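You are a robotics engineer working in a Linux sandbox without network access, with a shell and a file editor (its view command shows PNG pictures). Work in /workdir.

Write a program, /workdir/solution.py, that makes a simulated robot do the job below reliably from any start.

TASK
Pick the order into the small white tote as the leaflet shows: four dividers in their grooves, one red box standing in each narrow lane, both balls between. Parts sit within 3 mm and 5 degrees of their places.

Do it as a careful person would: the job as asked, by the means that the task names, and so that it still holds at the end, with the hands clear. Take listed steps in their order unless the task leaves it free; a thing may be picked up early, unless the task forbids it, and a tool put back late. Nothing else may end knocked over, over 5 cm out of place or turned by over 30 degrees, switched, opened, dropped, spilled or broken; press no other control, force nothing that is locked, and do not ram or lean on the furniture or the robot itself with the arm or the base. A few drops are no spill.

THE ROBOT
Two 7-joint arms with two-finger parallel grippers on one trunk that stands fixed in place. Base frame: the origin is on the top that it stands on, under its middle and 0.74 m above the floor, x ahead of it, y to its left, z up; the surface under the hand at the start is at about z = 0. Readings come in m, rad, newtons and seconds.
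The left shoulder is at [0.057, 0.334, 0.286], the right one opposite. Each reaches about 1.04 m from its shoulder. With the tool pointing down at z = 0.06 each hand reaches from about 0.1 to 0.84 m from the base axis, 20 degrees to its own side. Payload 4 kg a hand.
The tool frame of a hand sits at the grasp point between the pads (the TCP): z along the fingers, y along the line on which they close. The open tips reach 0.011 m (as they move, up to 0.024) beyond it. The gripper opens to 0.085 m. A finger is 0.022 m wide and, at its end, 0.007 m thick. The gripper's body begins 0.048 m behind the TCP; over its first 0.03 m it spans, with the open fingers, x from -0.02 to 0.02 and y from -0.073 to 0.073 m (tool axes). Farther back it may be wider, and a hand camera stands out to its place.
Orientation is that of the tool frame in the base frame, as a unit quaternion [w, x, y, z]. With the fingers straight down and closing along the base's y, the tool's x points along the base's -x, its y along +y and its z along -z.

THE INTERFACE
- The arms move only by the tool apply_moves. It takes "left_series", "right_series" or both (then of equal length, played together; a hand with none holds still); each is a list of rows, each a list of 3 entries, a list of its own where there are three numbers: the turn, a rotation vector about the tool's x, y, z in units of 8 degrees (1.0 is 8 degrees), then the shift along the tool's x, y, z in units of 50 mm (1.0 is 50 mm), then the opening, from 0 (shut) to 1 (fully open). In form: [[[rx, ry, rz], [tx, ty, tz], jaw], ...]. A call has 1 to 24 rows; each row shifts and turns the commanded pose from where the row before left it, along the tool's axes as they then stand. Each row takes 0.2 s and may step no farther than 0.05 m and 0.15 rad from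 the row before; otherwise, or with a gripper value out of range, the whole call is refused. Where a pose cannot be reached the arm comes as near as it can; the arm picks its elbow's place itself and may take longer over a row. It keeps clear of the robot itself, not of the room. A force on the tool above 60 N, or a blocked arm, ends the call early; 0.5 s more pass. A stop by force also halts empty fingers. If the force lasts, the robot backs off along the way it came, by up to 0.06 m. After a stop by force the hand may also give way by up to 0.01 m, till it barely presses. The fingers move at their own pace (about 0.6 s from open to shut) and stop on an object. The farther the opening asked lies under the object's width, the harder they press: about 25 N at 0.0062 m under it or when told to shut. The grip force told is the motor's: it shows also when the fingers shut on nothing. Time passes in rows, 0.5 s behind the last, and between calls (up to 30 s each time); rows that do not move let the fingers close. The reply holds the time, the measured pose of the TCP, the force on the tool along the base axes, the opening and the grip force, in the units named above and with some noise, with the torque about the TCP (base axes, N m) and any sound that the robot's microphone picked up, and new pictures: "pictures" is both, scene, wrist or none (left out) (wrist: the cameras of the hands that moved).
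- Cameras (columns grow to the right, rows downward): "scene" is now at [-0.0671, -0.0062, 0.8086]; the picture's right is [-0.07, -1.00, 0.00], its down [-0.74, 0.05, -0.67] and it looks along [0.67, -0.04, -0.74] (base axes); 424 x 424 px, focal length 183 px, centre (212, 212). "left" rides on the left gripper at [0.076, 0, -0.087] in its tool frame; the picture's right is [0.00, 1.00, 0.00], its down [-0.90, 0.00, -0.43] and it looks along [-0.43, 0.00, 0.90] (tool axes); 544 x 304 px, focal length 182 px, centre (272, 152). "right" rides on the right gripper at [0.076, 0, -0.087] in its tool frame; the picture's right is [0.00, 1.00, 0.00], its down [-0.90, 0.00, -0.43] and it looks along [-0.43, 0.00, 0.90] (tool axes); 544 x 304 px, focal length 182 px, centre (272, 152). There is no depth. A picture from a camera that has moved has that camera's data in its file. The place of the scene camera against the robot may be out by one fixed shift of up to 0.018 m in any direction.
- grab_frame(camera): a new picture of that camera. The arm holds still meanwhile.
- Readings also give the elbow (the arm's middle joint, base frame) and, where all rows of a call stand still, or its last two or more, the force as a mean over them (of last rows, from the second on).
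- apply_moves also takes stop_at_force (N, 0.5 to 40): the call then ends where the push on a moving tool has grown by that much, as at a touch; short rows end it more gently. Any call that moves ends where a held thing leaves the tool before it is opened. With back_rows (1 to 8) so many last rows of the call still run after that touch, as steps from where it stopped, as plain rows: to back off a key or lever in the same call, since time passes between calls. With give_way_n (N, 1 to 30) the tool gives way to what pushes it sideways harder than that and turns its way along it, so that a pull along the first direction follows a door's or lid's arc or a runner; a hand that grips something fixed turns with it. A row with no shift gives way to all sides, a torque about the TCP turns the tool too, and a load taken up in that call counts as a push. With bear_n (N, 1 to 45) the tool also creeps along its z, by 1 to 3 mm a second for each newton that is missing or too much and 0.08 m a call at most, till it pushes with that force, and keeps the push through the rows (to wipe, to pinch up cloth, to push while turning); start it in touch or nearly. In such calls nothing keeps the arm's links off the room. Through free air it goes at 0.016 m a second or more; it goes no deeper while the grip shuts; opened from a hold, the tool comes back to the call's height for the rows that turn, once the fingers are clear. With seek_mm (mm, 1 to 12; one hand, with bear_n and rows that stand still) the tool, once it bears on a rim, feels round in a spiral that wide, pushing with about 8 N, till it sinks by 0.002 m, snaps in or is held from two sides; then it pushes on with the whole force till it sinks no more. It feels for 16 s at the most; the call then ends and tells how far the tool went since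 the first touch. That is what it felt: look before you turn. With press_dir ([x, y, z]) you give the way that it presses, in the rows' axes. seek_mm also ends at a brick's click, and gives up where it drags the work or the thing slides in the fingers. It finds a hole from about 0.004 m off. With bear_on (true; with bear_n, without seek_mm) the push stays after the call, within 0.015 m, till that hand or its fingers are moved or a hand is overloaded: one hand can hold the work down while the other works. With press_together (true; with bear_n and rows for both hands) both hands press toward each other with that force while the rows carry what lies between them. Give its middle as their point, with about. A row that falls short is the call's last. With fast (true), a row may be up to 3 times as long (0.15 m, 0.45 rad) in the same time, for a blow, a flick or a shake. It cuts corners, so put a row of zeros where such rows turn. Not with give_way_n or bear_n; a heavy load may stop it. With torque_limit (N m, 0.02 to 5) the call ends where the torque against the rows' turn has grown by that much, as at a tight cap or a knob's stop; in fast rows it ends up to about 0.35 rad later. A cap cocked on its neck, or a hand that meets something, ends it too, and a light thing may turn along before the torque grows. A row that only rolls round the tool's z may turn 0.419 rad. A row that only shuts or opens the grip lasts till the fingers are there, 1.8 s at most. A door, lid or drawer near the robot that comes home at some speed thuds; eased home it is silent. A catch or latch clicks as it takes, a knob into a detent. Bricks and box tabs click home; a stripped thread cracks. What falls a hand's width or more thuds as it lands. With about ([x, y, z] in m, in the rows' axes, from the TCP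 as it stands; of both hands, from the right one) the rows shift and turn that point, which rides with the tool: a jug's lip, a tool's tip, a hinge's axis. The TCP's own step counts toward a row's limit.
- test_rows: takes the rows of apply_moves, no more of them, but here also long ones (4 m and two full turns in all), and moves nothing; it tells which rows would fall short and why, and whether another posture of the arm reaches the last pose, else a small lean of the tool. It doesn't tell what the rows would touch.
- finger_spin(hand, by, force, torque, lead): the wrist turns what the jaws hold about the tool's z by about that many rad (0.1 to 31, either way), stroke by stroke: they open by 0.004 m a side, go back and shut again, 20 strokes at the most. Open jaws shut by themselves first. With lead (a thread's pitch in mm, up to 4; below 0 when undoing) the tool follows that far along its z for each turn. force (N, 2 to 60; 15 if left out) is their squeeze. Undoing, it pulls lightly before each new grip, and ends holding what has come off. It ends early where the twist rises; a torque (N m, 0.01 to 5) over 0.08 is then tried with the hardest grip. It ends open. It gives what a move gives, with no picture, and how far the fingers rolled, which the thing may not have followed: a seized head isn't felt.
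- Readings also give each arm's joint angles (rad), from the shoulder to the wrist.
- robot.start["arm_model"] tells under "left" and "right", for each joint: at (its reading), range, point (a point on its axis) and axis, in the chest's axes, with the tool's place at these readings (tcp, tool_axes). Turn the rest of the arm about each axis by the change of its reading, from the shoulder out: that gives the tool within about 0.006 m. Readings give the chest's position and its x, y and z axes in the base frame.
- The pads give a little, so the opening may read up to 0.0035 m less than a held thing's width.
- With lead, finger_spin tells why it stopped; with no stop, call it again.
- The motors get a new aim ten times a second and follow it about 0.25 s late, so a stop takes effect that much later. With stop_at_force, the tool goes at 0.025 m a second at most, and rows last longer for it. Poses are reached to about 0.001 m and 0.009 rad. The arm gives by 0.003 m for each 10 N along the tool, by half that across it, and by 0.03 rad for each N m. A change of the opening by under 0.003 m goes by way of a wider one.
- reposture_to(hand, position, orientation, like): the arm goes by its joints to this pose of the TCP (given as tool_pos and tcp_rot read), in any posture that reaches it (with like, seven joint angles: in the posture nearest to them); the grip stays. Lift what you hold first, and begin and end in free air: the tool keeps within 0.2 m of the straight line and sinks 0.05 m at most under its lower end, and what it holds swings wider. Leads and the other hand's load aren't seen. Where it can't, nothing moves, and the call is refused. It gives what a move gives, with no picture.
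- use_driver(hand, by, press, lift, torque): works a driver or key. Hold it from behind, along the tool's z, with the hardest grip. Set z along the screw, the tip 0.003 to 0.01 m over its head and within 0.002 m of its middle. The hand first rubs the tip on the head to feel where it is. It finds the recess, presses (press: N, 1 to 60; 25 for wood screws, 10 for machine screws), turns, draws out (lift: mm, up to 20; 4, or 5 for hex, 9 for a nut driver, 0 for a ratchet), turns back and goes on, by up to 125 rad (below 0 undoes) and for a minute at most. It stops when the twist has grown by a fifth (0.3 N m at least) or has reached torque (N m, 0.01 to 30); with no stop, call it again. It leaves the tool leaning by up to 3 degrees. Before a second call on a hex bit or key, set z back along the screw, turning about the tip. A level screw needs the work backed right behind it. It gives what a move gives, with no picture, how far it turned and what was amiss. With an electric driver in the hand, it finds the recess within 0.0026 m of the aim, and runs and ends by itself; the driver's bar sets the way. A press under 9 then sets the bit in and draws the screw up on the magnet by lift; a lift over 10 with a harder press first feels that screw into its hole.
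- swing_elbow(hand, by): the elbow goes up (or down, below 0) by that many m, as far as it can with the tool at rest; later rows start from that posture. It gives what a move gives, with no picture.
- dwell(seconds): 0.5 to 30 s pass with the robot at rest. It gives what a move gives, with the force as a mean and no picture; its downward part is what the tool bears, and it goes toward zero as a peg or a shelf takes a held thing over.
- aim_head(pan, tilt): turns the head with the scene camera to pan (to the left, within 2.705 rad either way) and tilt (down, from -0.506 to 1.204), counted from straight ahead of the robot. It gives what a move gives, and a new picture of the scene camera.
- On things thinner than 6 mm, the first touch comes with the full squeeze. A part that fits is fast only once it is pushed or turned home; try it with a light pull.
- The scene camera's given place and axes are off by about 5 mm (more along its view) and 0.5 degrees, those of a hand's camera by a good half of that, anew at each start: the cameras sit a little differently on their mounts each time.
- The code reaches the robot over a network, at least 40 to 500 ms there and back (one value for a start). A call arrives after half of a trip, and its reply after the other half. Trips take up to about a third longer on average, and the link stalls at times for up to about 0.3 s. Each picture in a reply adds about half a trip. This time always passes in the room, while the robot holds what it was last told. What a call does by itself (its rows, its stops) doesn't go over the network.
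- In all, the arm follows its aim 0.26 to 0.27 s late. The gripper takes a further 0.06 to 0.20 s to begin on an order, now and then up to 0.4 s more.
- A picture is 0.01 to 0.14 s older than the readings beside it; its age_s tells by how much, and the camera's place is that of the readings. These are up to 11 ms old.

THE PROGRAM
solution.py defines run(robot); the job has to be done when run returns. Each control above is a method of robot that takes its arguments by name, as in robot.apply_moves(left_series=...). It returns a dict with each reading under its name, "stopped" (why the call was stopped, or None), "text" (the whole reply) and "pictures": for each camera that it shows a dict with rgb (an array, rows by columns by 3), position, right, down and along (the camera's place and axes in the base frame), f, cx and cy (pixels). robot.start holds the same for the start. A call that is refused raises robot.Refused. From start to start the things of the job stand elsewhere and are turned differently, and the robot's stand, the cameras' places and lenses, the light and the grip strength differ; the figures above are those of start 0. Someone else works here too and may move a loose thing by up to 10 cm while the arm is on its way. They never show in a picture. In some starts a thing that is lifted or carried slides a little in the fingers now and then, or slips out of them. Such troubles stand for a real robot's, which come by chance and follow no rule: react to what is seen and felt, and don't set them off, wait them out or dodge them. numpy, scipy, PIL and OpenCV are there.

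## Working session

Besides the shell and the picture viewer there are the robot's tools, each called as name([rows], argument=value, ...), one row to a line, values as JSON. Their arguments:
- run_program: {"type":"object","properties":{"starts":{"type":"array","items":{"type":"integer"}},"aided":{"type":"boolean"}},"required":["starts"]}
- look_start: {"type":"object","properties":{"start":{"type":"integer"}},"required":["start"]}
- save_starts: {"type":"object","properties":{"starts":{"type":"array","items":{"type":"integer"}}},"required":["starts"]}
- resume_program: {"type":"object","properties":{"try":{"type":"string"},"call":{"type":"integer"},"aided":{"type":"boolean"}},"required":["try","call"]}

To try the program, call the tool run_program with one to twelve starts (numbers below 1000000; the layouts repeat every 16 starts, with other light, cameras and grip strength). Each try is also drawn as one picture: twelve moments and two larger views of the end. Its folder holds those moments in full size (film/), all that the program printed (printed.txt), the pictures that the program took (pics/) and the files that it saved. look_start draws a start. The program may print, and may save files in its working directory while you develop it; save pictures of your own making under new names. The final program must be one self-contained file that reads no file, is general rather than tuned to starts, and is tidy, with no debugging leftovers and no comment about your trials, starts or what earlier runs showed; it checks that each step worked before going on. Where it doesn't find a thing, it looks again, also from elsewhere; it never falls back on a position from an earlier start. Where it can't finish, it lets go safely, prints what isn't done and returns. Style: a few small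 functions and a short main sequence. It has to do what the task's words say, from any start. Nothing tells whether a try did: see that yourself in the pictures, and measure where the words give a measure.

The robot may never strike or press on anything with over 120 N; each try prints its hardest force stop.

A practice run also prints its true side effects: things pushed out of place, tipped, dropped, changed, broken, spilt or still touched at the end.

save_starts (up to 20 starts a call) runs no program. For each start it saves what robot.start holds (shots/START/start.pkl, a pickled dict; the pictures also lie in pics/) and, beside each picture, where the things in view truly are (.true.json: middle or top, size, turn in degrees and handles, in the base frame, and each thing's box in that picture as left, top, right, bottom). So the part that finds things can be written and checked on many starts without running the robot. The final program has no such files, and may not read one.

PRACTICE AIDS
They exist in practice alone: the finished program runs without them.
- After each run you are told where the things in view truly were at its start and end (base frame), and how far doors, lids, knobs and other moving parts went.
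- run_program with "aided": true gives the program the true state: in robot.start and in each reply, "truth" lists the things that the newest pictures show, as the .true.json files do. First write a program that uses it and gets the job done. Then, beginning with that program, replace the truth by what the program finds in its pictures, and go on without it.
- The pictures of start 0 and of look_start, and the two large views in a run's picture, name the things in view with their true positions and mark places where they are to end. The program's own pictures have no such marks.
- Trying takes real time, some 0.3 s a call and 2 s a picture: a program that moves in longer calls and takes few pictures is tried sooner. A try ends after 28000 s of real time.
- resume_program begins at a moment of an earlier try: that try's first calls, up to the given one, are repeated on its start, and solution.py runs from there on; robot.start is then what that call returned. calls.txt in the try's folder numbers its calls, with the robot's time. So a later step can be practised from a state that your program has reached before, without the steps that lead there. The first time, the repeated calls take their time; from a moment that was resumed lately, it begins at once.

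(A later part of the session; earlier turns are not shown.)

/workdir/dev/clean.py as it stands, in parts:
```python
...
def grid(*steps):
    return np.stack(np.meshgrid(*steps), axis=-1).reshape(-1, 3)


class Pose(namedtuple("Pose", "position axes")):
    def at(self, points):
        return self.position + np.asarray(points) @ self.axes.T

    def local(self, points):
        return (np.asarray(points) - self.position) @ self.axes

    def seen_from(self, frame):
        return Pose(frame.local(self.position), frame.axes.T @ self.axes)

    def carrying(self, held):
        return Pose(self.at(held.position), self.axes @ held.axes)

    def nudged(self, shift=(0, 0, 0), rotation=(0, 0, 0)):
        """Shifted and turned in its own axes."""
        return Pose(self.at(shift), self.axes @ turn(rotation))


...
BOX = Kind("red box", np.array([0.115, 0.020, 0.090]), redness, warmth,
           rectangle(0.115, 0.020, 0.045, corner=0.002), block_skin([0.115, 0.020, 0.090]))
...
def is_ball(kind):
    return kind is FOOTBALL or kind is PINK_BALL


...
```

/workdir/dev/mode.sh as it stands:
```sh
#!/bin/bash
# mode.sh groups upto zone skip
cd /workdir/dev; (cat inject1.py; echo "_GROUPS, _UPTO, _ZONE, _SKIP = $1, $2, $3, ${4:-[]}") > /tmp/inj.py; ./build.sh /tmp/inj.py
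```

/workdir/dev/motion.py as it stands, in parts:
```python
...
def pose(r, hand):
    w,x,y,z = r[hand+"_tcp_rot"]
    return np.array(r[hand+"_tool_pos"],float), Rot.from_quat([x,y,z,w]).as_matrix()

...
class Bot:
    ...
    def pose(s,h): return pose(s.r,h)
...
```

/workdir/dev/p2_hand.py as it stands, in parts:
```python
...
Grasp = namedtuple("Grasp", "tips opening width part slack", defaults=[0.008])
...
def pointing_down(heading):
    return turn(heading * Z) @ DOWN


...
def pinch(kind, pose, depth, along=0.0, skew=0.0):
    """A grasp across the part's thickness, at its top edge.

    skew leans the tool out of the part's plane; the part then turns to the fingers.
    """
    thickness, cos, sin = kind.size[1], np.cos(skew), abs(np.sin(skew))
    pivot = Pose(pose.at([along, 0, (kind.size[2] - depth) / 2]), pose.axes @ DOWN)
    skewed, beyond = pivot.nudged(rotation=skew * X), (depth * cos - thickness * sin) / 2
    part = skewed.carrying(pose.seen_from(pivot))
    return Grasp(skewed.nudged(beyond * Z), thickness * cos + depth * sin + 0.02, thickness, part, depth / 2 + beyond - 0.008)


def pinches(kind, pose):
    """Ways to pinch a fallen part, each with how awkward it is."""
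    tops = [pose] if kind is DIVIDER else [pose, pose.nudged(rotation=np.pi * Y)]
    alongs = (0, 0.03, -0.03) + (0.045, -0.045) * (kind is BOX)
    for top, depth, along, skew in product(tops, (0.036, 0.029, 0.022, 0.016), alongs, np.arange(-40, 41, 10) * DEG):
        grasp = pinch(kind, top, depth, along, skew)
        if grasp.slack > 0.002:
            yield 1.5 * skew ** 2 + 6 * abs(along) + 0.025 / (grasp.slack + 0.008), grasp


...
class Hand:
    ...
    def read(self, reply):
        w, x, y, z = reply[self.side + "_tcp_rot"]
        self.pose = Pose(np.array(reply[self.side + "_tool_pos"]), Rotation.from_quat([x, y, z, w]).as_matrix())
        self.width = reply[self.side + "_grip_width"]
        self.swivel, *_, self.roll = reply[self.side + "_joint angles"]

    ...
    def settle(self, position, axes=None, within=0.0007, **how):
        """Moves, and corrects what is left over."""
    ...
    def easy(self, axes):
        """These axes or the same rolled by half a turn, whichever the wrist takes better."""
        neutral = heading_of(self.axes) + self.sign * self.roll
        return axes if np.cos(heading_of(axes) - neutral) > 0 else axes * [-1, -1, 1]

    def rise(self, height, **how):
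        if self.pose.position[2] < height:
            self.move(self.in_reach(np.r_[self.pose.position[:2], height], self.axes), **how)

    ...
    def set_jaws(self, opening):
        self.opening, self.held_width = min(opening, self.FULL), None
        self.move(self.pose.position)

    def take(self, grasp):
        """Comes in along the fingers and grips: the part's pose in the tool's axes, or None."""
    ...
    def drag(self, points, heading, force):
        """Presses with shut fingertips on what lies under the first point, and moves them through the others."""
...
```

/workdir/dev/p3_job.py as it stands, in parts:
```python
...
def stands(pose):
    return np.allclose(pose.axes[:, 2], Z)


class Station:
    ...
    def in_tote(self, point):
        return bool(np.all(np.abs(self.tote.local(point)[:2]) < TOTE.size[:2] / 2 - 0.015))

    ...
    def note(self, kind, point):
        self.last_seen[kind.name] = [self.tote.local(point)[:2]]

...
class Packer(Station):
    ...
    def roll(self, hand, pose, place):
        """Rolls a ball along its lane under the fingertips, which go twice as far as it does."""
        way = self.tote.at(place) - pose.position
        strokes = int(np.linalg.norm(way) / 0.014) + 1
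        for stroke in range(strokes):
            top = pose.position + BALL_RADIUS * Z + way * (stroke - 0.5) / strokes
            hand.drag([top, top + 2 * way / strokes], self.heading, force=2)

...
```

```bash
cd /workdir && cat dev/p3_job.py
```

```text
# ---------------------------------------------------------------- keeping track of the station

# Where to look for parts, in the tote's axes: beside it first, and then all round.
LOOKOUTS = [(0.03, 0.27), (0.03, -0.27), (0.14, 0.0), (0.03, 0.47), (0.03, -0.47), (0.16, 0.27), (0.16, -0.27),
            (-0.08, 0.25), (-0.08, -0.25), (-0.1, 0.0)]
SURE = {"divider": 0.42, "red box": 0.25, "football": 0.17, "pink ball": 0.4}


def stands(pose):
    return np.allclose(pose.axes[:, 2], Z)


class Station:
    """The hands, and what their cameras have shown."""

    def __init__(self, robot):
        self.robot = robot
        self.hands = [Hand(robot, "left"), Hand(robot, "right")]
        self.tote, self.packed, self.racks = None, {}, []
        self.standing = {DIVIDER.name: [], BOX.name: []}
        self.stores, self.last_seen = {}, {}

    @property
    def heading(self):
        return heading_of(self.tote.axes)

    def in_tote(self, point):
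        return bool(np.all(np.abs(self.tote.local(point)[:2]) < TOTE.size[:2] / 2 - 0.015))

    def blocks(self):
        parts = [(kind, self.tote.nudged(place)) for place, kind in self.packed.items() if not is_ball(kind)]
        parts += [(kind, pose) for kind in (DIVIDER, BOX) for pose in self.standing[kind.name]]
        parts = [Block(pose, kind.size, kind.colour, kind is DIVIDER) for kind, pose in parts]
        under_leaflet = Block(self.tote.nudged(-0.26 * X), np.array([0.3, 0.5, 0]), whiteness, True)
        return tote_blocks(self.tote) + parts + [under_leaflet]

    def note(self, kind, point):
        self.last_seen[kind.name] = [self.tote.local(point)[:2]]

    def other(self, hand):
        return self.hands[hand is self.hands[0]]

    def ready(self, hand):
        self.other(hand).park()
        if not hand.calibrated:
            self.calibrate(hand)
        return hand

    def hand_for(self, *points):
        """The hand that reaches these points best; the other one gets out of its way."""
        return self.ready(min(self.hands, key=lambda hand: max(np.linalg.norm((p - hand.shoulder)[:2]) for p in points)))

    def find_tote(self):
        for pan in (None, 0.0, 0.6, -0.6):
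            reply = self.robot.start if pan is None else self.robot.aim_head(pan=pan, tilt=0.9)
            view = View(reply["pictures"]["scene"])
            score, tote = spot([view], TOTE, 0.45 * X, span=0.55, cell=0.004, depth=0.006, count=1)[0]
            if score > 0.7:
                self.tote = tote if tote.axes[:, 0] @ tote.position > 0 else tote.nudged(rotation=np.pi * Z)
                return
            for hand in self.hands:
                hand.park()
        raise Failed("the tote is not to be seen")

    def calibrate(self, hand):
        """Finds how the hand's camera sits, and where the tote is, from several looks at the rim."""
        hand.set_jaws(Hand.FULL)
        hand.park()
        views = [hand.look_at(self.tote.at([0, hand.sign * 0.08, RIM_Z]), 0.3, pointing_down(self.heading))]
        self.relocate_tote(views[0])
        for y, distance, twist in ((0, 0.24, 50), (0, 0.24, -90), (-0.06, 0.2, 0)):
            axes = pointing_down(self.heading + hand.sign * twist * DEG)
            views.append(hand.look_at(self.tote.at([0, hand.sign * y, RIM_Z]), distance, axes))
        self.tote, seen = fit(views, TOTE, self.tote, mount=hand.mount)
        if seen < 0.35:
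            raise Failed("the tote's rim cannot be made out")
        hand.calibrated = True

    def relocate_tote(self, view):
        score, tote = spot([view], TOTE, self.tote.position, span=0.27, cell=0.003, depth=0.005, count=1)[0]
        if score < 0.35:
            raise Failed("the tote is not where it was seen")
        tote = tote if tote.axes[:, 0] @ self.tote.axes[:, 0] > 0 else tote.nudged(rotation=np.pi * Z)
        self.tote = fit([view], TOTE, tote)[0]

    def track_tote(self, view):
        tote, seen = fit([view], TOTE, self.tote)
        if seen > 0.2:
            self.tote = tote
        else:
            self.relocate_tote(view)

    def look_round(self, hand, point, distance, offsets):
        hand.set_jaws(Hand.FULL)
        axes = hand.easy(pointing_down(self.heading))
        return [hand.look_at(point + self.tote.axes @ [x, y, 0], distance, axes) for x, y in offsets]

    def survey(self, kind, lookout):
        """Notes the parts of this kind that stand round the lookout, nearest to the tote first, and their rack."""
        middle = self.tote.at([*lookout, FLOOR_Z + kind.size[2] / 2])
        views = self.look_round(self.hand_for(middle), middle, 0.33, [(0, -0.07), (0, 0.07)])
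        poses = [pose for score, pose in spot(views, kind, middle, span=0.24)
                 if score > (0.78 if kind is DIVIDER else 0.62) and not self.in_tote(pose.position)]
        self.standing[kind.name] = sorted(poses, key=lambda pose: np.linalg.norm(pose.position - self.tote.position))
        if len(poses) > 2 and kind.name not in self.stores:
            self.stores[kind.name] = [lookout]
            size = np.array([0.08, 0.03, 0.018] if kind is DIVIDER else [0.1, 0.034, 0.024])
            self.racks += [Block(Pose(np.r_[pose.position[:2], size[2] / 2], pose.axes), size) for pose in poses]

    def inspect(self, hand, kind, guess):
        """A standing part's exact pose from close by, or None if it is not there."""
        axes = hand.easy(guess.axes @ DOWN)
        view = hand.look_at(guess.at(kind.size[2] / 2 * Z) + 0.027 * axes[:, 0], 0.2, axes)
        if self.in_tote(guess.position):
            self.track_tote(view)
        pose, seen = fit([view], kind, guess)
        strip = pose.at(grid(np.linspace(-0.05, 0.05, 20), np.linspace(-0.009, 0.009, 7), kind.size[2] / 2))
        red = np.mean(sample(redness(view.rgb), view.project(strip)) > 0.1)
        if seen < 0.45 or (red < 0.35 if kind is BOX else red > 0.15):
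            return None
        if kind is DIVIDER and self.in_tote(pose.position):
            return Pose(self.tote.at(self.tote.local(pose.position) * [0, 1, 1]), pose.axes)  # it spans the tote
        return pose

    def seek(self, kind, ground, room):
        """A part that lies anyhow on this ground: sought from afar and then made sure of from close by."""
        hand = self.hand_for(ground.position)
        views = self.look_round(hand, ground.at(0.04 * Z), 0.29, [(-0.03, -0.1), (0.08, 0), (-0.03, 0.1)])
        pose, score = search(views, kind, ground, room, self.blocks())
        if score > SURE[kind.name] / 2:
            middle = np.r_[pose.position[:2], max(pose.position[2], 0.04)]
            aside = 0 if self.in_tote(middle) else 0.05 * np.sign(self.tote.local(middle)[1])
            views = self.look_round(hand, middle, 0.21, [(-0.02, aside + 0.06), (0.05, aside), (-0.02, aside - 0.06)])
            ground = Pose(np.r_[middle[:2], 0], ground.axes)
            pose, score = search(views, kind, ground, (0.06, 0.06, room[2]), self.blocks())
        if score < SURE[kind.name]:
            return None
        if kind is BOX and pose.axes[2, 2] < 0:
            pose = pose.nudged(rotation=np.pi * X)
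        if not is_ball(kind) and pose.axes[2, 2] > np.cos(6 * DEG):
            return self.inspect(hand, kind, upright(pose.position, heading_of(pose.axes))) or pose
        return pose

    def find(self, kind, place):
        """The next part of this kind outside the tote. Those that stand come before those that have fallen."""
        for lookout in [] if is_ball(kind) else [None] + self.stores.get(kind.name, LOOKOUTS[:2]):
            if lookout:
                self.survey(kind, lookout)
            while self.standing[kind.name]:
                guess = self.standing[kind.name].pop(0)
                pose = self.inspect(self.hand_for(guess.position, self.tote.at(place)), kind, guess)
                if pose:
                    return pose
        for lookout in self.last_seen.get(kind.name, []) + LOOKOUTS:
            pose = self.seek(kind, self.tote.nudged([*lookout, 0]), (0.14, 0.15, 0.03))
            if pose:
                return pose
        raise Failed(f"no {kind.name} is to be found")

    def find_in_tote(self, kind, place):
        """The part at or near its place, or else anywhere in the tote where none is known to be."""
        hand = self.hand_for(self.tote.at(place))
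        if is_ball(kind):
            views = self.look_round(hand, self.tote.at([place[0] / 2, 0, RIM_Z]), 0.17, [(0.02, -0.01), (-0.02, 0.01)])
            self.track_tote(views[-1])
            pose, score = search(views, kind, self.tote.nudged(FLOOR_Z * Z), (0.04, 0.01, 0), self.blocks())
            pose = None if score < SURE[kind.name] else fit_football(views, pose) if kind is FOOTBALL else pose
        else:
            pose = self.inspect(hand, kind, self.tote.nudged(place))
        return pose or self.seek(kind, self.tote, (0.045, 0.1, 0.095))


# ---------------------------------------------------------------- packing

class Packer(Station):
    BENCH = 0.17

    def choose(self, hand, choices, variety=0.05):
        """One of the least awkward grasps that are within reach and clear of what is known, or None."""
        random, known = np.random.default_rng(), top_points(self.blocks() + self.racks)
        ranked = [(cost + 2 * grasp.tips.axes[2, 2] + variety * random.random(), grasp) for cost, grasp in choices]
        for _, grasp in sorted(ranked, key=lambda choice: choice[0]):
            wrist = hand.stretch(*grasp.tips)
            table = grasp.tips.position * [1, 1, 0] + grid(*[np.arange(-0.1, 0.1, 0.004)] * 2, 0)
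            if (grasp.tips.axes[2, 2] < -np.cos(56 * DEG) and np.linalg.norm(wrist) < hand.ARM - 0.01
                    and unit(wrist) @ grasp.tips.axes[:, 2] > -0.5
                    and self.tote.local(hand.shoulder + wrist)[0] > -0.17 and is_clear(grasp, np.r_[known, table])):
                return grasp
        return None

    def put(self, hand, kind, held, place):
        """Carries the held part to its place in the tote, and lets go once it is down."""
        def tool_at(lift, aside=(0, 0)):
            return self.tote.at(np.add(place, [*aside, lift])) - axes @ held.position

        held = Pose(held.position * [1, 0, 1], held.axes)
        axes, clear = pointing_down(self.heading), 0.112
        hand.rise(tool_at(clear)[2], step=0.02)
        axes = hand.easy(axes)
        hand.move(tool_at(clear), axes)
        for aside in ((0, 0), (0.003, 0), (-0.005, 0)):
            self.track_tote(hand.look())
            axes = hand.easy(pointing_down(self.heading))
            hand.settle(tool_at(clear - 0.005, aside), axes)
            if self.lower(hand, kind, lambda lift: tool_at(lift, aside)):
                hand.set_jaws(kind.size[1] + 0.004)
                hand.rise(tool_at(clear)[2], step=0.02)
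                return
            hand.rise(tool_at(clear)[2], step=0.02)
        self.set_down(hand, kind, held)

    def lower(self, hand, kind, tool_at):
        """Lowers the held part by feel, and tells whether it got down."""
        if is_ball(kind):
            lift = 0.069 + tip_reach(kind.size[1]) - tool_at(0)[2]
            return hand.settle(tool_at(lift), step=0.01, stop_at_force=4)
        if hand.settle(tool_at(0.072 if kind is DIVIDER else 0.012), step=0.005, stop_at_force=4):
            hand.move(tool_at(-0.012), step=0.005, stop_at_force=4)
        return hand.pose.position[2] < tool_at(0.04)[2]

    def set_down(self, hand, kind, held):
        """Stands the held part on the free table beyond the tote, to be taken anew from there."""
        middle = self.tote.at([self.BENCH, 0, kind.size[2] / 2])
        turns = [self.tote.axes @ turn(k * np.pi * Z) @ held.axes.T for k in (0, 1)]
        axes = hand.easy(pointing_down(self.heading)) if is_ball(kind) else min(
            turns, key=lambda a: np.linalg.norm(hand.stretch(middle, a)) + 0.05 * (hand.easy(a) is not a))
        position = middle - axes @ held.position
        hand.go_over(position + 0.04 * Z, axes, height=0.24)
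        hand.move(position - 0.025 * Z, step=0.005, stop_at_force=3)
        middle = hand.pose.at(held.position * [1, 0, 1])
        if kind is BOX:  # a grip farther down sets it plumb
            hand.set_jaws(kind.size[1] + 0.006)
            hand.move(hand.pose.position - 0.018 * Z, step=0.005, stop_at_force=4)
            hand.set_jaws(kind.size[1] - 0.012)
        hand.set_jaws(kind.size[1] + 0.03)
        hand.back_off(0.06)
        self.note(kind, middle)
        if kind is BOX:
            self.standing[BOX.name].insert(0, upright([*middle[:2], kind.size[2] / 2], self.heading))

    def hand_over(self, giver, held):
        """The other hand takes the divider by its top edge: that hand, and the divider's pose in it."""
        taker, lean = self.other(giver), 40 * DEG
        upward = np.array([0, taker.sign * np.sin(lean), np.cos(lean)])
        inward = np.array([0, taker.sign * np.cos(lean), -np.sin(lean)])
        across = np.sign(held.axes[1, 2]) * upward
        axes = np.c_[np.cross(across, inward), across, inward]
        giver.rise(0.2, step=0.02)
        giver.move(self.tote.at([0.15, 0, 0.2]) * [1, 0.3, 1] - axes @ held.position, axes)
        pose = giver.pose.carrying(held)
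        taker.set_jaws(Hand.FULL)
        pose = self.inspect(taker, DIVIDER, pose) or pose
        along = -0.01 * np.sign(pose.local(giver.pose.position)[0])
        taken = taker.take(pinch(DIVIDER, Pose(pose.position - 0.001 * inward, pose.axes), 0.028, along))
        if taken is None:
            taker.park()
            giver.go_over(self.tote.at([self.BENCH, 0, 0.03]), giver.easy(pointing_down(self.heading + np.pi / 2)), 0.2)
        giver.set_jaws(Hand.FULL)
        giver.back_off(0.08)
        giver.park()
        return taker, taken

    def drag_clear(self, hand, pose):
        """Slides a lying divider by its far end to where there is room for the fingers.

        The gap beside the tote is hardly wider than it is: there it swings wide of the jig, and then keeps to it.
        """
        x, y, z = max(self.tote.local(pose.at([0.042 * X, -0.042 * X])), key=lambda end: end[0])
        if 0.12 < abs(y) < 0.2 and x < 0.18:
            wide = [(x - 0.004, 0.161), (0.032, 0.161)] if x < 0.045 else []
            path = np.array([(x, max(abs(y), 0.147)), *wide, (max(x - 0.004, 0.058), 0.147), (0.195, 0.148)])
            path[:, 1] *= np.sign(y)
        else:
            path = [x, y] + np.outer([0, 0.03], unit(np.random.default_rng().normal(size=2)))
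        points = [self.tote.at([*point, z]) for point in path]
        hand.drag(points, self.heading + np.pi / 2, force=4)
        self.note(DIVIDER, (pose.position + points[-1]) / 2)

    def shift_box(self, hand, pose):
        """Pushes a leaning box upright from behind its top edge; slides a lying one till its end overhangs the rack."""
        lean = BOX.size[2] * pose.axes[:, 2] * [1, 1, 0]
        if pose.axes[2, 2] > np.cos(55 * DEG):
            start = pose.at(BOX.size[2] / 2 * Z) + 0.023 * unit(lean)
            hand.drag([start, start - lean], heading_of(pose.axes) + np.pi / 2, force=2)
        else:
            start, way = pose.position + 0.012 * Z, np.clip(0.028 - self.tote.local(pose.position)[0], 0, 0.06)
            hand.drag([start, start + way * self.tote.axes[:, 0]], self.heading + np.pi / 2, force=4)

    def roll(self, hand, pose, place):
        """Rolls a ball along its lane under the fingertips, which go twice as far as it does."""
        way = self.tote.at(place) - pose.position
        strokes = int(np.linalg.norm(way) / 0.014) + 1
        for stroke in range(strokes):
            top = pose.position + BALL_RADIUS * Z + way * (stroke - 0.5) / strokes
            hand.drag([top, top + 2 * way / strokes], self.heading, force=2)

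    def fetch_fallen(self, hand, kind, pose):
        """Gets a fallen part in hand, ready to go in: hand and pose in it. Else it makes that easier next time."""
        grasp = self.choose(hand, [*pinches(kind, pose), *(spans(pose) if kind is DIVIDER else [])], variety=0.3)
        by_edges = grasp and grasp.width > kind.size[1]
        if by_edges:
            self.ready(self.other(hand))
        held = grasp and self.ready(hand).take(grasp)
        if held:
            hand.back_off(0.03)
            if kind is DIVIDER:
                return self.hand_over(hand, held) if by_edges else (hand, held)
            self.set_down(hand, kind, held)
        elif kind is DIVIDER:
            self.drag_clear(hand, pose)
        else:
            self.shift_box(hand, pose)
        return hand, None

    def advance(self, kind, pose, place):
        """Does the next thing that brings the part toward its place. True if it may be there now."""
        hand = self.hand_for(pose.position, self.tote.at(place))
        self.note(kind, pose.position)
        try:
            if is_ball(kind) and self.in_tote(pose.position) and pose.position[2] < 0.04 and abs(self.tote.local(pose.position)[1]) < 0.02:
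                self.roll(hand, pose, place)
                return True
            if is_ball(kind):
                grasp = self.choose(hand, ball_grasps(pose, self.heading))
                if grasp is None:
                    raise Failed(f"the {kind.name} cannot be reached")
                held = hand.take(grasp)
            elif stands(pose):
                grasp = pinch(kind, pose, GRIP_DEPTH[kind.name])
                held = None if self.in_tote(pose.position) else hand.take(grasp)
                held = held or hand.take(grasp._replace(opening=kind.size[1] + 0.006))
            else:
                hand, held = self.fetch_fallen(hand, kind, pose)
            if held:
                self.put(hand, kind, held, place)
            return bool(held) or self.in_tote(pose.position)
        except Slipped:
            self.note(kind, hand.pose.position)
            for hand in self.hands:
                hand.rise(0.2)
            if not is_ball(kind):
                self.standing[kind.name] = []
            return True

    def sits(self, kind, pose, place):
        off = pose.seen_from(self.tote.nudged(place))
        square = is_ball(kind) or (stands(pose) and abs(off.axes[1, 0]) < np.sin(3 * DEG))
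        return square and np.linalg.norm(off.position[:2]) < 0.0021 and abs(off.position[2]) < 0.006

    def pack(self, kind, x, y, there=False):
        """Works on one part until it is seen to sit at its place. there tells that it should do so already."""
        place = (x, y, FLOOR_Z + kind.size[2] / 2)
        self.packed.pop(place, None)
        for tries_left in range(10, -1, -1):
            pose = there and self.find_in_tote(kind, place)
            if pose and self.sits(kind, pose, place):
                self.packed[place] = kind
                return
            if tries_left:
                there = self.advance(kind, pose or self.find(kind, place), place)
        raise Failed(f"the {kind.name} does not come to sit at its place")


ORDER = ([(DIVIDER, 0, y) for y in (0.07, -0.07, 0.035, -0.035)]
         + [(BOX, 0, y) for y in (0.0875, 0.0525, -0.0525, -0.0875)]
         + [(FOOTBALL, 0.029, 0), (PINK_BALL, -0.029, 0)])


def run(robot):
    packer = Packer(robot)
    try:
        packer.find_tote()
        for part in ORDER:
            packer.pack(*part)
        for part in ORDER[4:]:
            packer.pack(*part, there=True)
    except Failed as failure:
        done = [place[:2] for place in packer.packed]
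        print(f"Stopped: {failure}. Not packed:", ", ".join(kind.name for kind, x, y in ORDER if (x, y) not in done))
    for hand in packer.hands:
        hand.park()
```

```bash
cd /workdir && cat dev/wrap.py dev/inject1.py dev/show.sh; ls runs; ls dev; nproc
```

```text
# ======== development logging only ========
import pickle as _pk, functools as _ft, traceback as _tb, time as _tm
np.set_printoptions(suppress=True, precision=1, linewidth=200)
_log = open("log.txt", "w"); _S = {"truth": {}, "t": 0, "pics": [], "elbow": 1, "force": 0, "ev": [], "calls": 0}
def _say(*a, out=False):
    print("%6.1f" % _S["t"], *a, file=_log, flush=True)
    if out: print("%6.1f" % _S["t"], *a)
class _Spy:
    def __init__(s, r): s.r = r; s.start = r.start; s.Refused = r.Refused; s.note(r.start, "start")
    def note(s, rep, name):
        _S["t"] = rep.get("time_s", _S["t"]); _S["calls"] += name != "start"
        if rep.get("truth") is not None: _S["truth"] = rep["truth"]
        for side in ("left", "right"):
            if side + "_elbow" in rep: _S["elbow"] = min(_S["elbow"], rep[side + "_elbow"][2])
        if "left_tool_pos" in rep: _S["state"] = {k: v for k, v in rep.items() if k not in ("pictures", "truth", "text")}
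        extra = [l for l in (rep.get("text") or "").split("\n") if l and not l.startswith(("stops so far", "left_", "right_", "time_s", "chest", "head", "left joints", "right joints"))]
        if name != "grab_frame" and name != "start" and extra:
            e = " | ".join(extra); _say("   TEXT", e[:260] if "as much as was asked" not in e else "touch")
            for k in ("left the tool", "out of reach", "blocked", "itself", "60 N"):
                if k in e and (k != "60 N" or k in (rep.get("stopped") or "")): _S["ev"].append(k.split()[-1])
        if name in ("grab_frame", "aim_head"):
            for cam, p in rep["pictures"].items():
                _S["pics"].append({"cam": cam, "pic": p, "truth": rep.get("truth"), "t": _S["t"], "state": _S.get("state")})
            _say("   pic", len(_S["pics"]) - 1, cam)
    def __getattr__(s, name):
        def call(**k):
            rep = getattr(s.r, name)(**k)
            if name != "test_rows": s.note(rep, name)
            return rep
        return call
def _near(kind, pose):
    key = {"pink ball": "toy ball"}.get(kind.name, kind.name)
    c = [t for t in _S["truth"] if key in t["name"]]
    if not c: return ""
    t = min(c, key=lambda t: np.linalg.norm((pose.position - t["centre"])[:2]))
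    return "err %s yaw %.1f tilt %s" % ((pose.position - t["centre"] + (0.038 * Z if kind is TOTE else 0)) * 1000, (heading_of(pose.axes) / DEG - t["yaw"] + 45) % 90 - 45, t["tilt"])
def _loc(p): return _S["packer"].tote.local(p) * 1000 if _S["packer"].tote else p * 1000
_fit, _spot, _move, _search = fit, spot, Hand.move, search
def fit(views, kind, pose, **k):
    r = _fit(views, kind, pose, **k)
    _say("fit", kind.name, r[0].position * 1000, "%.2f" % (heading_of(r[0].axes) / DEG), "seen %.2f" % r[1], "moved", (r[0].position - pose.position) * 1000, _near(kind, r[0]), *([k["mount"] * 1000] if k.get("mount") is not None else []))
    return r
def spot(views, kind, middle, **k):
    t0 = _tm.process_time(); r = _spot(views, kind, middle, **k)
    _say("spot", kind.name, "%.1fs" % (_tm.process_time() - t0), [(round(s, 2), *np.round(p.position[:2] * 1000).astype(int).tolist(), round(heading_of(p.axes) / DEG)) for s, p in r])
    return r
def search(views, kind, ground, room, known):
    t0 = _tm.process_time(); p, s = _search(views, kind, ground, room, known)
    _S["pics"][-1]["search"] = (len(views), kind.name, tuple(ground), room, [(tuple(b[0]), b[1], b[2] and b[2].__name__, b[3]) for b in known], tuple(p), s)
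    _say("search", kind.name, "%.2f" % s, "at", _loc(p.position), "up", (_S["packer"].tote.axes.T @ p.axes[:, 2]).round(2).tolist() if not is_ball(kind) else "", _near(kind, p), "room", room, "%.0fs" % (_tm.process_time() - t0))
    return p, s
_ff = fit_football
def fit_football(views, pose):
    p = _ff(views, pose); _say("polish football", _loc(p.position), _near(FOOTBALL, p)); return p
def _lmove(s, position, axes=None, **k):
    try: return _move(s, position, axes, **k)
    finally:
        st = _S["state"]; _say("  ", "#%d" % _S["calls"], s.side[0], _loc(np.array(position)), "err", (s.pose.position - position) * 1000, "w %.1f" % (s.width * 1000), "j7 %.2f" % s.roll, "F", np.array(st[s.side + "_force"]), k.get("stop_at_force") or "", "bear" * ("bear_n" in k))
Hand.move = _lmove
def _trace(cls, name, show=None):
    f = getattr(cls, name)
    def g(s, *a, **k):
        _say(">", name, "#%d" % _S["calls"], *[x.name if isinstance(x, Kind) else x.side if isinstance(x, Hand) else x for x in a if isinstance(x, (Kind, Hand, float))])
        if show: _S["ev"].append(show)
        try: r = f(s, *a, **k)
        except Slipped:
            if name in ("put", "hand_over", "set_down"): _S["ev"].append("SLIP(%s)" % name); _say("SLIP")
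            raise
        if name == "take" and r is None: _S["ev"].append("miss")
        if name == "sits" and not r: _S["ev"].append("off%s" % np.round(a[1].seen_from(s.tote.nudged(a[2])).position * 1000).astype(int).tolist())
        if name == "choose": _say("   grasp", r and (_loc(r.tips.position), (s.tote.axes.T @ r.tips.axes[:, 2]).round(2).tolist(), round(r.opening, 3), r.width, "part at", r.part.local(r.tips.position) * 1000))
        if name == "pack": _S["ev"].append(a[0].name[0].upper())
        return r
    setattr(cls, name, g)
for _n, _w in (("pack", None), ("put", None), ("sits", None), ("choose", None), ("set_down", "bench"), ("hand_over", "over"), ("drag_clear", "drag"), ("roll", "roll"), ("shift_box", "shift"), ("fetch_fallen", "fallen")): _trace(Packer, _n, _w)
_trace(Hand, "take")
_sj = Hand.set_jaws
def _lsj(s, opening):
    import sys
    if sys._getframe(1).f_code.co_name == "set_down":
        s.look(); c = [t for t in _S["truth"] if "box" in t["name"] and abs(_loc(t["centre"])[0] - 170) < 70]
        _say("   HELD", [(_loc(t["centre"]), t["tilt"], t["yaw"]) for t in c])
    return _sj(s, opening)
Hand.set_jaws = _lsj
def _state(tag):
    tr = _S["truth"]; T = [t for t in tr if "tote" in t["name"]]
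    if not T or _S.get("packer") is None or _S["packer"].tote is None: return
    tote = upright(np.array(T[0]["centre"]) * [1, 1, 0], _S["packer"].heading); o = []
    for t in tr:
        if "tote" in t["name"] or "leaf" in t["name"]: continue
        q = tote.local(t["centre"]); kind = [k for k in (DIVIDER, BOX, FOOTBALL) if k.name in t["name"]] or [PINK_BALL]
        e = min((q - [x, y, FLOOR_Z + k.size[2] / 2] for k, x, y in ORDER if k is kind[0]), key=np.linalg.norm) * 1000
        o.append(kind[0].name[0] + ("%.0f" % np.linalg.norm(e) if np.linalg.norm(e) < 2.4 else str(np.round(e).astype(int).tolist())))
    _say(tag, *o, out=True)
_init = Packer.__init__
def _linit(s, robot): _S["packer"] = s; _init(s, robot)
Packer.__init__ = _linit
_run = run
def run(robot):
    try: _run(_Spy(robot))
    except Exception: print(_tb.format_exc()[-700:])
    _say("EV", " ".join(_S["ev"])[:420], "elbow %.2f" % _S["elbow"], out=True)
    try:
        p = _S["packer"]; h = p.hand_for(p.tote.position)
        h.look_at(p.tote.position, 0.4, h.easy(pointing_down(p.heading))); _state("END"); h.park()
    except Exception: print(_tb.format_exc()[-300:])
    _pk.dump(_S["pics"], open("pics.pkl", "wb"))


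# ======== development only: let parts go on purpose to exercise the recovery ========
_D = {"f": None}
_rows = Hand.rows
def _drop_rows(s, position, axes, step):
    rows = _rows(s, position, axes, step)
    if _D["f"] is not None and s.held_width and np.linalg.norm((position - s.pose.position)[:2]) > 0.08:
        lo, hi = _D["f"]; tote = _S["packer"].tote; y0, y1 = tote.local(s.pose.position)[1], tote.local(position)[1]
        y = np.sign(y0) * _D["rng"].uniform(max(lo, np.sign(y0) * y1), min(hi, abs(y0)))
        k = int(np.clip((y - y0) / (y1 - y0) * len(rows) - 0.3, 0, len(rows) - 1))
        for r in rows[k:]: r[2] = (s.held_width + 0.008) / 0.085
        _D["f"] = None; _D["dropped"] = True; _S["ev"].append("DROP%d" % (y * 1000)); _say("DROP", y)
    return rows
Hand.rows = _drop_rows
_mv = Hand.move
def _drop_move(s, *a, **k):
    r = _mv(s, *a, **k)
    if _D.pop("dropped", False): s.held_width = None; raise Slipped
    return r
Hand.move = _drop_move
def run(robot):
    p = Packer(robot); p.find_tote()
    rng = _D["rng"] = np.random.default_rng(int(sum(robot.start["left_joint angles"]) * 1e4) % 9973)
    picks = [rng.integers(lo, hi) for lo, hi in _GROUPS]
    for i, part in enumerate(ORDER[:_UPTO]):
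        _D["f"] = _ZONE if i in picks else None
        if i in _SKIP: continue
        try: p.pack(*part)
        except Failed as e: _S["ev"].append("FAILED(%s)" % str(e)[-22:]); _say("FAILED", e)
    for h in p.hands: h.park()
#!/bin/bash
# show.sh run from to : the log without plain moves
awk -v a=$2 -v b=$3 '$1>=a && $1<=b' /workdir/runs/$1/log.txt | grep -vE "${4:-#[0-9]+ [lr] |   pic |fit tote|TEXT}" | cut -c1-${5:-190}
002_start1
003_start8
004_start8
005_start8
006_start8
007_start4
008_start0
008_start1
008_start2
008_start3
008_start5
008_start6
008_start7
008_start9
010_start8
011_start0
011_start3
011_start6
011_start9
012_start1
012_start10
012_start11
012_start12
012_start13
012_start14
012_start15
012_start2
012_start4
012_start5
012_start7
012_start9
013_start16
013_start18
013_start19
013_start20
013_start21
013_start22
013_start23
013_start24
013_start26
013_start28
013_start29
013_start31
014_start0
015_start33
015_start34
015_start37
016_start1
016_start2
016_start37
016_start6
017_start16
017_start18
017_start19
017_start20
017_start21
017_start22
017_start23
017_start24
018_start17
018_start19
018_start22
018_start24
018_start25
018_start26
018_start27
018_start28
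019_start17
019_start19
019_start22
019_start26
019_start27
019_start29
020_start17
020_start22
020_start25
020_start26
020_start27
020_start29
021_start40
021_start41
021_start42
021_start43
021_start44
021_start45
021_start46
021_start47
022_start40
022_start41
022_start43
022_start44
022_start45
022_start47
023_start38
023_start40
023_start41
023_start43
023_start47
023_start54
build.sh
cases.py
clean.py
exp1.py
fit0.py
fit1.py
hand_ortho.py
inject0.py
inject1.py
lib.py
mkcases.py
mode.sh
motion.py
p1_vision.py
p2_hand.py
p3_job.py
rect1.py
rect2.py
sheet.py
show.sh
srch.py
t_ball.py
t_box.py
t_box2.py
t_choose.py
t_div.py
t_div2.py
t_fit.py
t_foot.py
t_foot2.py
t_held.py
t_part.py
t_ring.py
t_s.py
t_spot.py
t_tote.py
tmp.py
v1
wrap.py
2
```

View /workdir/start0/pics/000_scene.png

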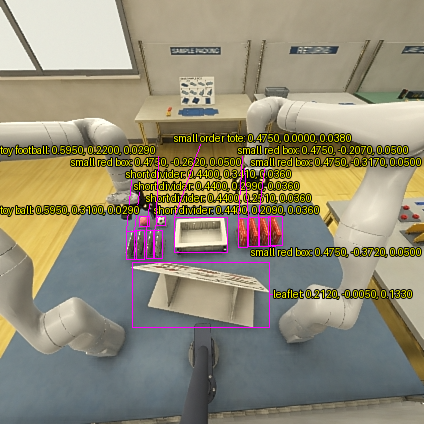

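```bash
cd /workdir && dev/show.sh 023_start54 0 2000 | grep -nE "search|shift|grasp|DROP|FAILED|HELD" | head -40; cat dev/t_s.py dev/t_choose.py dev/lib.py
```

```text
45: 251.9 DROP -0.23062520714098467
48: 270.2 search red box -0.01 at [ 2.9 67.4 50.9] up [-0.04, -0.17, 0.98] err [12.5  8.2  0.9] yaw -11.1 tilt 90 room (0.045, 0.1, 0.095) 8s
50: 301.9 search red box 0.58 at [ -15.7 -172.2   18. ] up [-0.26, 0.97, -0.02] err [ -2.4   2.3 -10. ] yaw -3.2 tilt 163 room (0.14, 0.15, 0.03) 8s
51: 321.1 search red box 0.89 at [ -12.8 -170.4   25.8] up [0.31, -0.92, 0.21] err [ 0.9  1.5 -2.2] yaw -0.5 tilt 163 room (0.06, 0.06, 0.03) 7s
54: 321.1    grasp None
55: 321.1 > shift_box #218 left
57: 368.3 search red box 0.82 at [   7.8 -169.8   27.4] up [0.31, -0.92, 0.25] err [ 0.9  0.3 -0.6] yaw -1.6 tilt 163 room (0.14, 0.15, 0.03) 6s
58: 384.6 search red box 0.90 at [   6.2 -169.1   23.4] up [0.32, -0.93, 0.19] err [ 0.3  1.9 -4.6] yaw -1.0 tilt 163 room (0.06, 0.06, 0.03) 6s
61: 384.6    grasp None
62: 384.6 > shift_box #253 left
64: 431.4 search red box 0.87 at [   8.7 -171.5   28.3] up [-0.35, 0.91, -0.24] err [-0.7 -0.5  0.3] yaw 0.0 tilt 163 room (0.14, 0.15, 0.03) 7s
65: 449.2 search red box 0.92 at [   7.3 -169.6   24.4] up [0.33, -0.93, 0.18] err [-0.4  1.8 -3.6] yaw -1.5 tilt 163 room (0.06, 0.06, 0.03) 7s
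68: 449.2    grasp None
69: 449.2 > shift_box #289 left
71: 494.6 search red box 0.74 at [   7.6 -167.2   16.4] up [0.41, -0.91, 0.05] err [  1.6   5.3 -11.6] yaw 3.2 tilt 163 room (0.14, 0.15, 0.03) 8s
72: 513.0 search red box 0.91 at [   7.5 -170.5   24. ] up [0.36, -0.92, 0.18] err [-0.8  3.  -4. ] yaw -0.7 tilt 163 room (0.06, 0.06, 0.03) 8s
75: 513.0    grasp None
76: 513.0 > shift_box #324 left
78: 558.8 search red box 0.89 at [  11.  -172.3   29.9] up [-0.39, 0.89, -0.23] err [0.3 0.3 1.9] yaw 0.2 tilt 163 room (0.14, 0.15, 0.03) 7s
79: 576.2 search red box 0.92 at [   9.8 -171.    24.6] up [-0.39, 0.9, -0.18] err [ 0.5  2.  -3.4] yaw 0.1 tilt 163 room (0.06, 0.06, 0.03) 8s
82: 576.2    grasp (array([  61.7, -179. ,   21.9]), [-0.32, 0.56, -0.77], np.float64(0.054), np.float64(0.02), 'part at', array([45. ,  0. , 25.8]))
85: 615.4    HELD [(array([168.3,   3.6,  47. ]), 91, 135.0)]
86: 618.5    HELD [(array([169. ,   4.3,  45. ]), 90, 135.0)]
87: 620.0    HELD [(array([168.3,   0.8,  45. ]), 90, 135.0)]
93: 659.8 EV R off[1, 3, 0] miss off[1, 3, 0] miss off[1, 3, 0] miss off[0, 3, 0] miss off[1, 3, 0] miss off[1, 2, 0] miss R R DROP-230 SLIP(put) fallen shift fallen shift fallen shift fallen s
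exec(open('/workdir/dev/lib.py').read())
def searches(name):
    r=Run(name); list(r.calibrate())
    for i,p in enumerate(r.pics):
        if 'search' in p:
            n,k,ground,room,known,pose,s=p['search']
            yield r,i,p['t'],[r.view(j) for j in range(i-n+1,i+1)],KINDS[k],Pose(*ground),room,[Block(Pose(*b[0]),b[1],b[2] and globals().get(b[2]),*b[3:]) for b in known],Pose(*pose),s
if __name__=='__main__':
    rows=[]
    for a in sys.argv[1:]:
        name,t=a.split('@')
        r,i,_,views,kind,ground,room,known,pose,s=min(searches(name),key=lambda c:abs(c[2]-float(t)))
        rows.append(np.hstack([draw(v,kind,pose) for v in views]+[np.zeros((260,300,3),np.uint8)]*(3-len(views))))
    cv2.imwrite('/tmp/s.png',np.vstack(rows)[...,::-1])
exec(open('/workdir/dev/clean.py').read())
np.set_printoptions(suppress=True,precision=2,linewidth=180)
class R:
    start={s+k:v for s in('left','right') for k,v in {'_tcp_rot':[0,0,1,0],'_tool_pos':[.4,0,.3],'_grip_width':.085,'_joint angles':[0]*7}.items()}
for name,tote in (('y+.1',upright([.475,.1,0],0)),('y0',upright([.475,0,0],0)),('y-.1',upright([.475,-.1,0],0)),('L6',upright([.407,.23,0],-45*DEG))):
    p=Packer(R); p.tote=tote; size=np.array([.1,.034,.024])
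    p.racks=[Block(tote.nudged([0,y,.012]),size) for y in (-.207,-.262,-.317,-.372)]
    for y,z,tilt in ((-.168,.026,22),(-.162,.03,7),(-.2,.034,0),(-.27,.034,0),(-.34,.034,0),(-.42,.026,-22)):
        out=[]
        for x in (0,.028):
            pose=tote.nudged([x,y,z],(90-tilt)*DEG*X)
            if pose.axes[2,2]<0: pose=pose.nudged(rotation=np.pi*X)
            hand=min(p.hands,key=lambda h:max(np.linalg.norm((q-h.shoulder)[:2]) for q in (pose.position,tote.at([0,-.0875,0]))))
            for h in (hand,p.other(hand)):
                g=p.choose(h,pinches(BOX,pose),0.3)
                out.append(h.side[0]+(':--' if g is None else ':%s %d'%((tote.axes.T@g.tips.axes[:,2])[1:],1000*g.slack+8)))
        print(name,y,tilt,*out,sep=' | ')
import pickle, re, sys, glob, time
exec(open('/workdir/dev/p1_vision.py').read())
from sheet import sheet
np.set_printoptions(suppress=True,precision=1,linewidth=180)
class Run:
    def __init__(s,name):
        s.name=name; s.pics=pickle.load(open(f'/workdir/runs/{name}/pics.pkl','rb')); s.log=open(f'/workdir/runs/{name}/log.txt').read().split('\n')
        s.mount={'left':np.zeros(6),'right':np.zeros(6)}; s.fits=[]; last=None
        for l in s.log:
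            m=re.search(r'pic (\d+) (\w+)',l)
            if m: last=int(m[1])
            m=re.match(r'\s*[\d.]+ (fit|spot) (tote|divider|red box|football|pink ball)',l)
            if m: s.fits.append((m[1],m[2],last,l))
    def view(s,i): p=s.pics[i]; return View(p['pic'],s.mount.get(p['cam'],np.zeros(6)))
    def truth(s,i,key,near=None):
        c=[t for t in s.pics[i]['truth'] if key in t['name']]
        return c if near is None else min(c,key=lambda t:np.linalg.norm(np.subtract(t['centre'],near)[:2]))
    def calibrate(s):
        for op,k,i,l in s.fits:
            if op=='fit' and k=='tote' and l.count('[')>=3 and l.rstrip().endswith(']'):
                t=s.truth(i,'tote')[0]; tote=upright(np.array(t['centre'])*[1,1,0],(t['yaw']-90)*DEG); cam=s.pics[i]['cam']
                r,seen=fit([s.view(j) for j in range(i-3,i+1)],TOTE,tote,mount=s.mount[cam])
                yield cam,(r.position-tote.position)*1000,round(float(heading_of(r.axes)-heading_of(tote.axes))/DEG,2),round(float(seen),2),s.mount[cam]*1000
def overlay(view,kind,pose,k=5,pad=14,reach=2):
    px=view.project(outline_in(view,kind,pose)[0]); e,n,f=find_edges(view,kind,pose,reach)
    lo=np.maximum(px.min(0)-pad,0).astype(int); hi=np.minimum(px.max(0)+pad,view.rgb.shape[1::-1]).astype(int)
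    im=cv2.resize((255*view.rgb[lo[1]:hi[1],lo[0]:hi[0]]).astype(np.uint8),None,fx=k,fy=k,interpolation=cv2.INTER_CUBIC)
    for p,q,ok in zip(px,e,f):
        cv2.circle(im,tuple(((p-lo+.5)*k).astype(int).tolist()),1,(0,255,0),-1)
        if ok: cv2.circle(im,tuple(((q-lo+.5)*k).astype(int).tolist()),1,(0,0,255),-1)
    return im
def draw(view, kind, pose):
    c = view.project(pose.at(grid(*[[-.5,.5]]*3) * kind.size)); im = cv2.resize((view.rgb * 255).astype(np.uint8), None, fx=2, fy=2, interpolation=cv2.INTER_CUBIC)
    q = ((c + .5) * 2).astype(int)
    if is_ball(kind):
        m=((view.project(pose.position)+.5)*2).astype(int); cv2.circle(im,tuple(m.tolist()),int(2*view.focal*.025/view.camera.local(pose.position)[2]),(0,255,0),1)
    else:
        for a in range(8):
            for b in (1, 2, 4):
                if not a & b: cv2.line(im, tuple(q[a].tolist()), tuple(q[a | b].tolist()), (0, 255, 0), 1)
    if kind is DIVIDER:
        for p in view.project(pose.at(kind.skin[-12:,:3])): cv2.circle(im, tuple(((p + .5) * 2).astype(int).tolist()), 1, (0, 0, 255), -1)
    m = q.mean(0).astype(int); x0 = int(np.clip(m[0] - 150, 0, im.shape[1] - 300)); y0 = int(np.clip(m[1] - 130, 0, im.shape[0] - 260))
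    return im[y0:y0 + 260, x0:x0 + 300]
KINDS={k.name:k for k in (DIVIDER,BOX,FOOTBALL,PINK_BALL)}
def key(kind): return {'pink ball':'toy ball'}.get(kind.name,kind.name)
def scene(r, idx):
    t = [t for i in idx for t in r.truth(i, 'tote')][0]; tote = upright(np.array(t['centre']) * [1, 1, 0], (t['yaw'] - 90) * DEG)
    known = tote_blocks(tote); stray = []
    for kk in (DIVIDER, BOX):
        for t in {tuple(np.round(t['centre'], 2)): t for i in idx for t in r.truth(i, kk.name)}.values():
            q = tote.local(t['centre']); ys = (0.035, 0.07) if kk is DIVIDER else (0.0525, 0.0875)
            standing = (abs(q[1]) > 0.2 or min(abs(abs(q[1]) - y) for y in ys) < .004) and abs(q[2] - (0.036 if kk is DIVIDER else 0.05)) < 0.0008
            if standing: known.append(Block(upright(t['centre'], (t['yaw'] - (90 if kk is DIVIDER else 0)) * DEG), kk.size, kk.colour))
            else: stray.append((kk, t))
    return tote, known, stray
```

```bash
cd /workdir/dev && cp -r . /tmp/dev_backup_024 2>/dev/null; python - <<'E'
import re
p=open('p2_hand.py').read()
p=p.replace('''    part = skewed.carrying(pose.seen_from(pivot))
    return Grasp(skewed.nudged(beyond * Z), thickness * cos + depth * sin + 0.02, thickness, part, depth / 2 + beyond - 0.008)
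''','''    part, slack = skewed.carrying(pose.seen_from(pivot)), depth / 2 + beyond - 0.6 * thickness * sin - 0.008
    return Grasp(skewed.nudged(beyond * Z), thickness * cos + depth * sin + 0.02, thickness, part, slack)
''')
p=p.replace("        if grasp.slack > 0.002:\n","        if grasp.slack > 0.004:\n")
open('p2_hand.py','w').write(p)
p=open('p3_job.py').read()
p=p.replace('''            start, way = pose.position + 0.012 * Z, np.clip(0.028 - self.tote.local(pose.position)[0], 0, 0.06)
            hand.drag([start, start + way * self.tote.axes[:, 0]], self.heading + np.pi / 2, force=4)
''','''            start = self.tote.local(pose.position) + 0.012 * Z
            corners = self.tote.local(pose.at(grid(*[(-0.5, 0.5)] * 3) * BOX.size))
            off_jig = np.sign(start[1]) * np.clip(0.132 - np.abs(corners[:, 1]).min(), 0, 0.025) * Y
            path = start + np.array([0 * X, off_jig, off_jig + np.clip(0.03 - start[0], 0.005, 0.06) * X])
            hand.drag(self.tote.at(path), self.heading + np.pi / 2, force=4)

    def nudge(self, hand, pose, place):
        """Sets a box right in its lane. It is held by its very top, where its neighbour leaves room."""
        held = hand.take(pinch(BOX, pose, 0.006)._replace(opening=0.026, slack=0.003))
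        if held:
            axes = hand.easy(pointing_down(self.heading))
            hand.settle(self.tote.at(place) + 0.001 * Z - axes @ held.position, axes, step=0.005, stop_at_force=4)
            hand.set_jaws(0.024)
            hand.rise(0.15, step=0.02)
''')
p=p.replace('''        self.note(kind, pose.position)
        try:
            if is_ball(kind) and self.in_tote(pose.position) and pose.position[2] < 0.04 and abs(self.tote.local(pose.position)[1]) < 0.02:
                self.roll(hand, pose, place)
                return True
''','''        off = np.abs(self.tote.local(pose.position) - place)
        in_lane = self.in_tote(pose.position) and off[1] < 0.015 and off[2] < 0.01
        self.note(kind, pose.position)
        try:
            if in_lane and (is_ball(kind) or (kind is BOX and stands(pose))):
                (self.roll if is_ball(kind) else self.nudge)(hand, pose, place)
                return True
''')
open('p3_job.py','w').write(p)
w=open('wrap.py').read()
w=w.replace('("roll", "roll"),','("roll", "roll"), ("nudge", "nudge"),')
open('wrap.py','w').write(w)
E
python t_choose.py 2>&1 | cut -c1-150 | head -0; ./mode.sh "[(4,8)]" 8 "(0.13,0.3)" "[0,1,2,3]"; python t_choose.py | cut -c1-170; grep -n "off\[" ../runs/023_start54/log.txt | head -2 | cut -c1-200; ./show.sh 023_start54 0 200 | cut -c1-170 | head -30
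```

```text
992 clean.py
y+.1 | -0.168 | 22 | r:-- | l:-- | r:[ 0.74 -0.67] 27 | l:--
y+.1 | -0.162 | 7 | r:-- | l:-- | r:[ 0.8 -0.6] 22 | l:--
y+.1 | -0.2 | 0 | r:-- | l:-- | r:[ 0.77 -0.64] 17 | l:--
y+.1 | -0.27 | 0 | r:-- | l:-- | r:[ 0.77 -0.64] 17 | l:--
y+.1 | -0.34 | 0 | r:-- | l:-- | r:[-0.77 -0.64] 17 | l:[-0.77 -0.64] 17
y+.1 | -0.42 | -22 | r:-- | l:-- | r:[-0.74 -0.67] 27 | l:[-0.74 -0.67] 27
y0 | -0.168 | 22 | r:-- | l:-- | r:[ 0.74 -0.67] 27 | l:--
y0 | -0.162 | 7 | r:-- | l:-- | r:[ 0.8 -0.6] 22 | l:--
y0 | -0.2 | 0 | r:-- | l:-- | r:[ 0.77 -0.64] 17 | l:--
y0 | -0.27 | 0 | r:-- | l:-- | r:[ 0.77 -0.64] 17 | l:--
y0 | -0.34 | 0 | r:-- | l:-- | r:[ 0.77 -0.64] 17 | l:[-0.77 -0.64] 17
y0 | -0.42 | -22 | r:-- | l:-- | r:[-0.74 -0.67] 27 | l:[-0.74 -0.67] 27
y-.1 | -0.168 | 22 | r:-- | l:-- | r:[ 0.74 -0.67] 27 | l:--
y-.1 | -0.162 | 7 | r:-- | l:-- | r:[ 0.8 -0.6] 22 | l:--
y-.1 | -0.2 | 0 | r:-- | l:-- | r:[ 0.77 -0.64] 17 | l:--
y-.1 | -0.27 | 0 | r:-- | l:-- | r:[ 0.77 -0.64] 17 | l:--
y-.1 | -0.34 | 0 | r:-- | l:-- | r:[ 0.77 -0.64] 17 | l:--
y-.1 | -0.42 | -22 | r:-- | l:-- | r:[-0.74 -0.67] 27 | l:--
L6 | -0.168 | 22 | l:-- | r:-- | l:[ 0.74 -0.67] 27 | r:[ 0.74 -0.67] 27
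L6 | -0.162 | 7 | l:-- | r:-- | l:[ 0.68 -0.73] 17 | r:[ 0.68 -0.73] 17
L6 | -0.2 | 0 | l:-- | r:-- | l:[ 0.77 -0.64] 17 | r:[ 0.77 -0.64] 17
L6 | -0.27 | 0 | l:-- | r:-- | l:[ 0.77 -0.64] 17 | r:[ 0.77 -0.64] 17
L6 | -0.34 | 0 | l:-- | r:-- | l:[ 0.77 -0.64] 17 | r:[ 0.77 -0.64] 17
L6 | -0.42 | -22 | l:-- | r:-- | l:[-0.74 -0.67] 27 | r:[-0.47 -0.88] 17
463: 659.8 EV R off[1, 3, 0] miss off[1, 3, 0] miss off[1, 3, 0] miss off[0, 3, 0] miss off[1, 3, 0] miss off[1, 2, 0] miss R R DROP-230 SLIP(put) fallen shift fallen shift fallen shift fallen shift f
   0.0 spot tote 1.0s [(0.92, 416, 250, 134)]
   0.0 > pack #0 red box 0.0875
  19.6 spot tote 0.6s [(1.0, 404, 232, 136)]
  45.4 spot red box 1.6s [(0.32, 458, 575, 143), (0.24, 406, 619, 135), (0.18, 443, 554, 146), (0.17, 430, 538, 132), (0.13, 392, 545, 63), (0.12, 428, 625, 108)]
  58.7 spot red box 1.5s [(0.91, 261, 83, 135), (0.85, 222, 43, 135), (0.82, 182, 4, 132), (0.78, 141, -34, 135), (0.39, 176, 92, 132), (0.36, 215, 133, 130)]
  63.1 fit red box [260.6  84.2  50. ] 135.09 seen 1.00 moved [-0.7  0.9  0. ] err [ 0.6  1.2 -0. ] yaw 0.1 tilt 90
  63.1 > take #36
  71.1 > put #41 left red box
  93.2 fit red box [470.2 292.2  50. ] -45.29 seen 0.82 moved [ 1.2 -0.5  0. ] err [ 2.2  1.2 -0. ] yaw -0.3 tilt 90
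  93.2 > sits #55 red box
  93.2 > pack #55 red box 0.0525
  97.8 fit red box [221.3  45.1  50. ] 135.39 seen 0.94 moved [-0.9  2.3  0. ] err [ 0.3  1.1 -0. ] yaw 0.4 tilt 90
  97.8 > take #58
 108.5 > put #66 left red box
 131.2 fit red box [447.  268.8  50. ] -45.47 seen 0.85 moved [2.4 0.9 0. ] err [ 2.   0.8 -0. ] yaw -0.5 tilt 90
 131.2 > sits #82 red box
 131.2 > take #82
 144.7 fit red box [446.7 269.   50. ] -45.51 seen 0.82 moved [2.2 1.2 0. ] err [ 1.7  1.  -0. ] yaw -0.5 tilt 90
 144.7 > sits #93 red box
 144.7 > take #93
 155.4 fit red box [446.9 269.   50. ] -45.64 seen 0.87 moved [2.6 1.3 0. ] err [ 1.9  1.  -0. ] yaw -0.6 tilt 90
 155.4 > sits #102 red box
 155.4 > take #102
 166.1 fit red box [446.5 269.4  50. ] -45.34 seen 0.78 moved [2.2 1.5 0. ] err [ 1.5  1.4 -0. ] yaw -0.3 tilt 90
 166.1 > sits #111 red box
 166.1 > take #111
 178.0 fit red box [446.8 269.   50. ] -45.73 seen 0.81 moved [2.5 1.1 0. ] err [ 1.8  1.  -0. ] yaw -0.7 tilt 90
 178.0 > sits #121 red box
 178.0 > take #121
 189.6 fit red box [446.7 269.1  50. ] -45.73 seen 0.79 moved [2.4 1.1 0. ] err [ 1.7  1.1 -0. ] yaw -0.7 tilt 90
```

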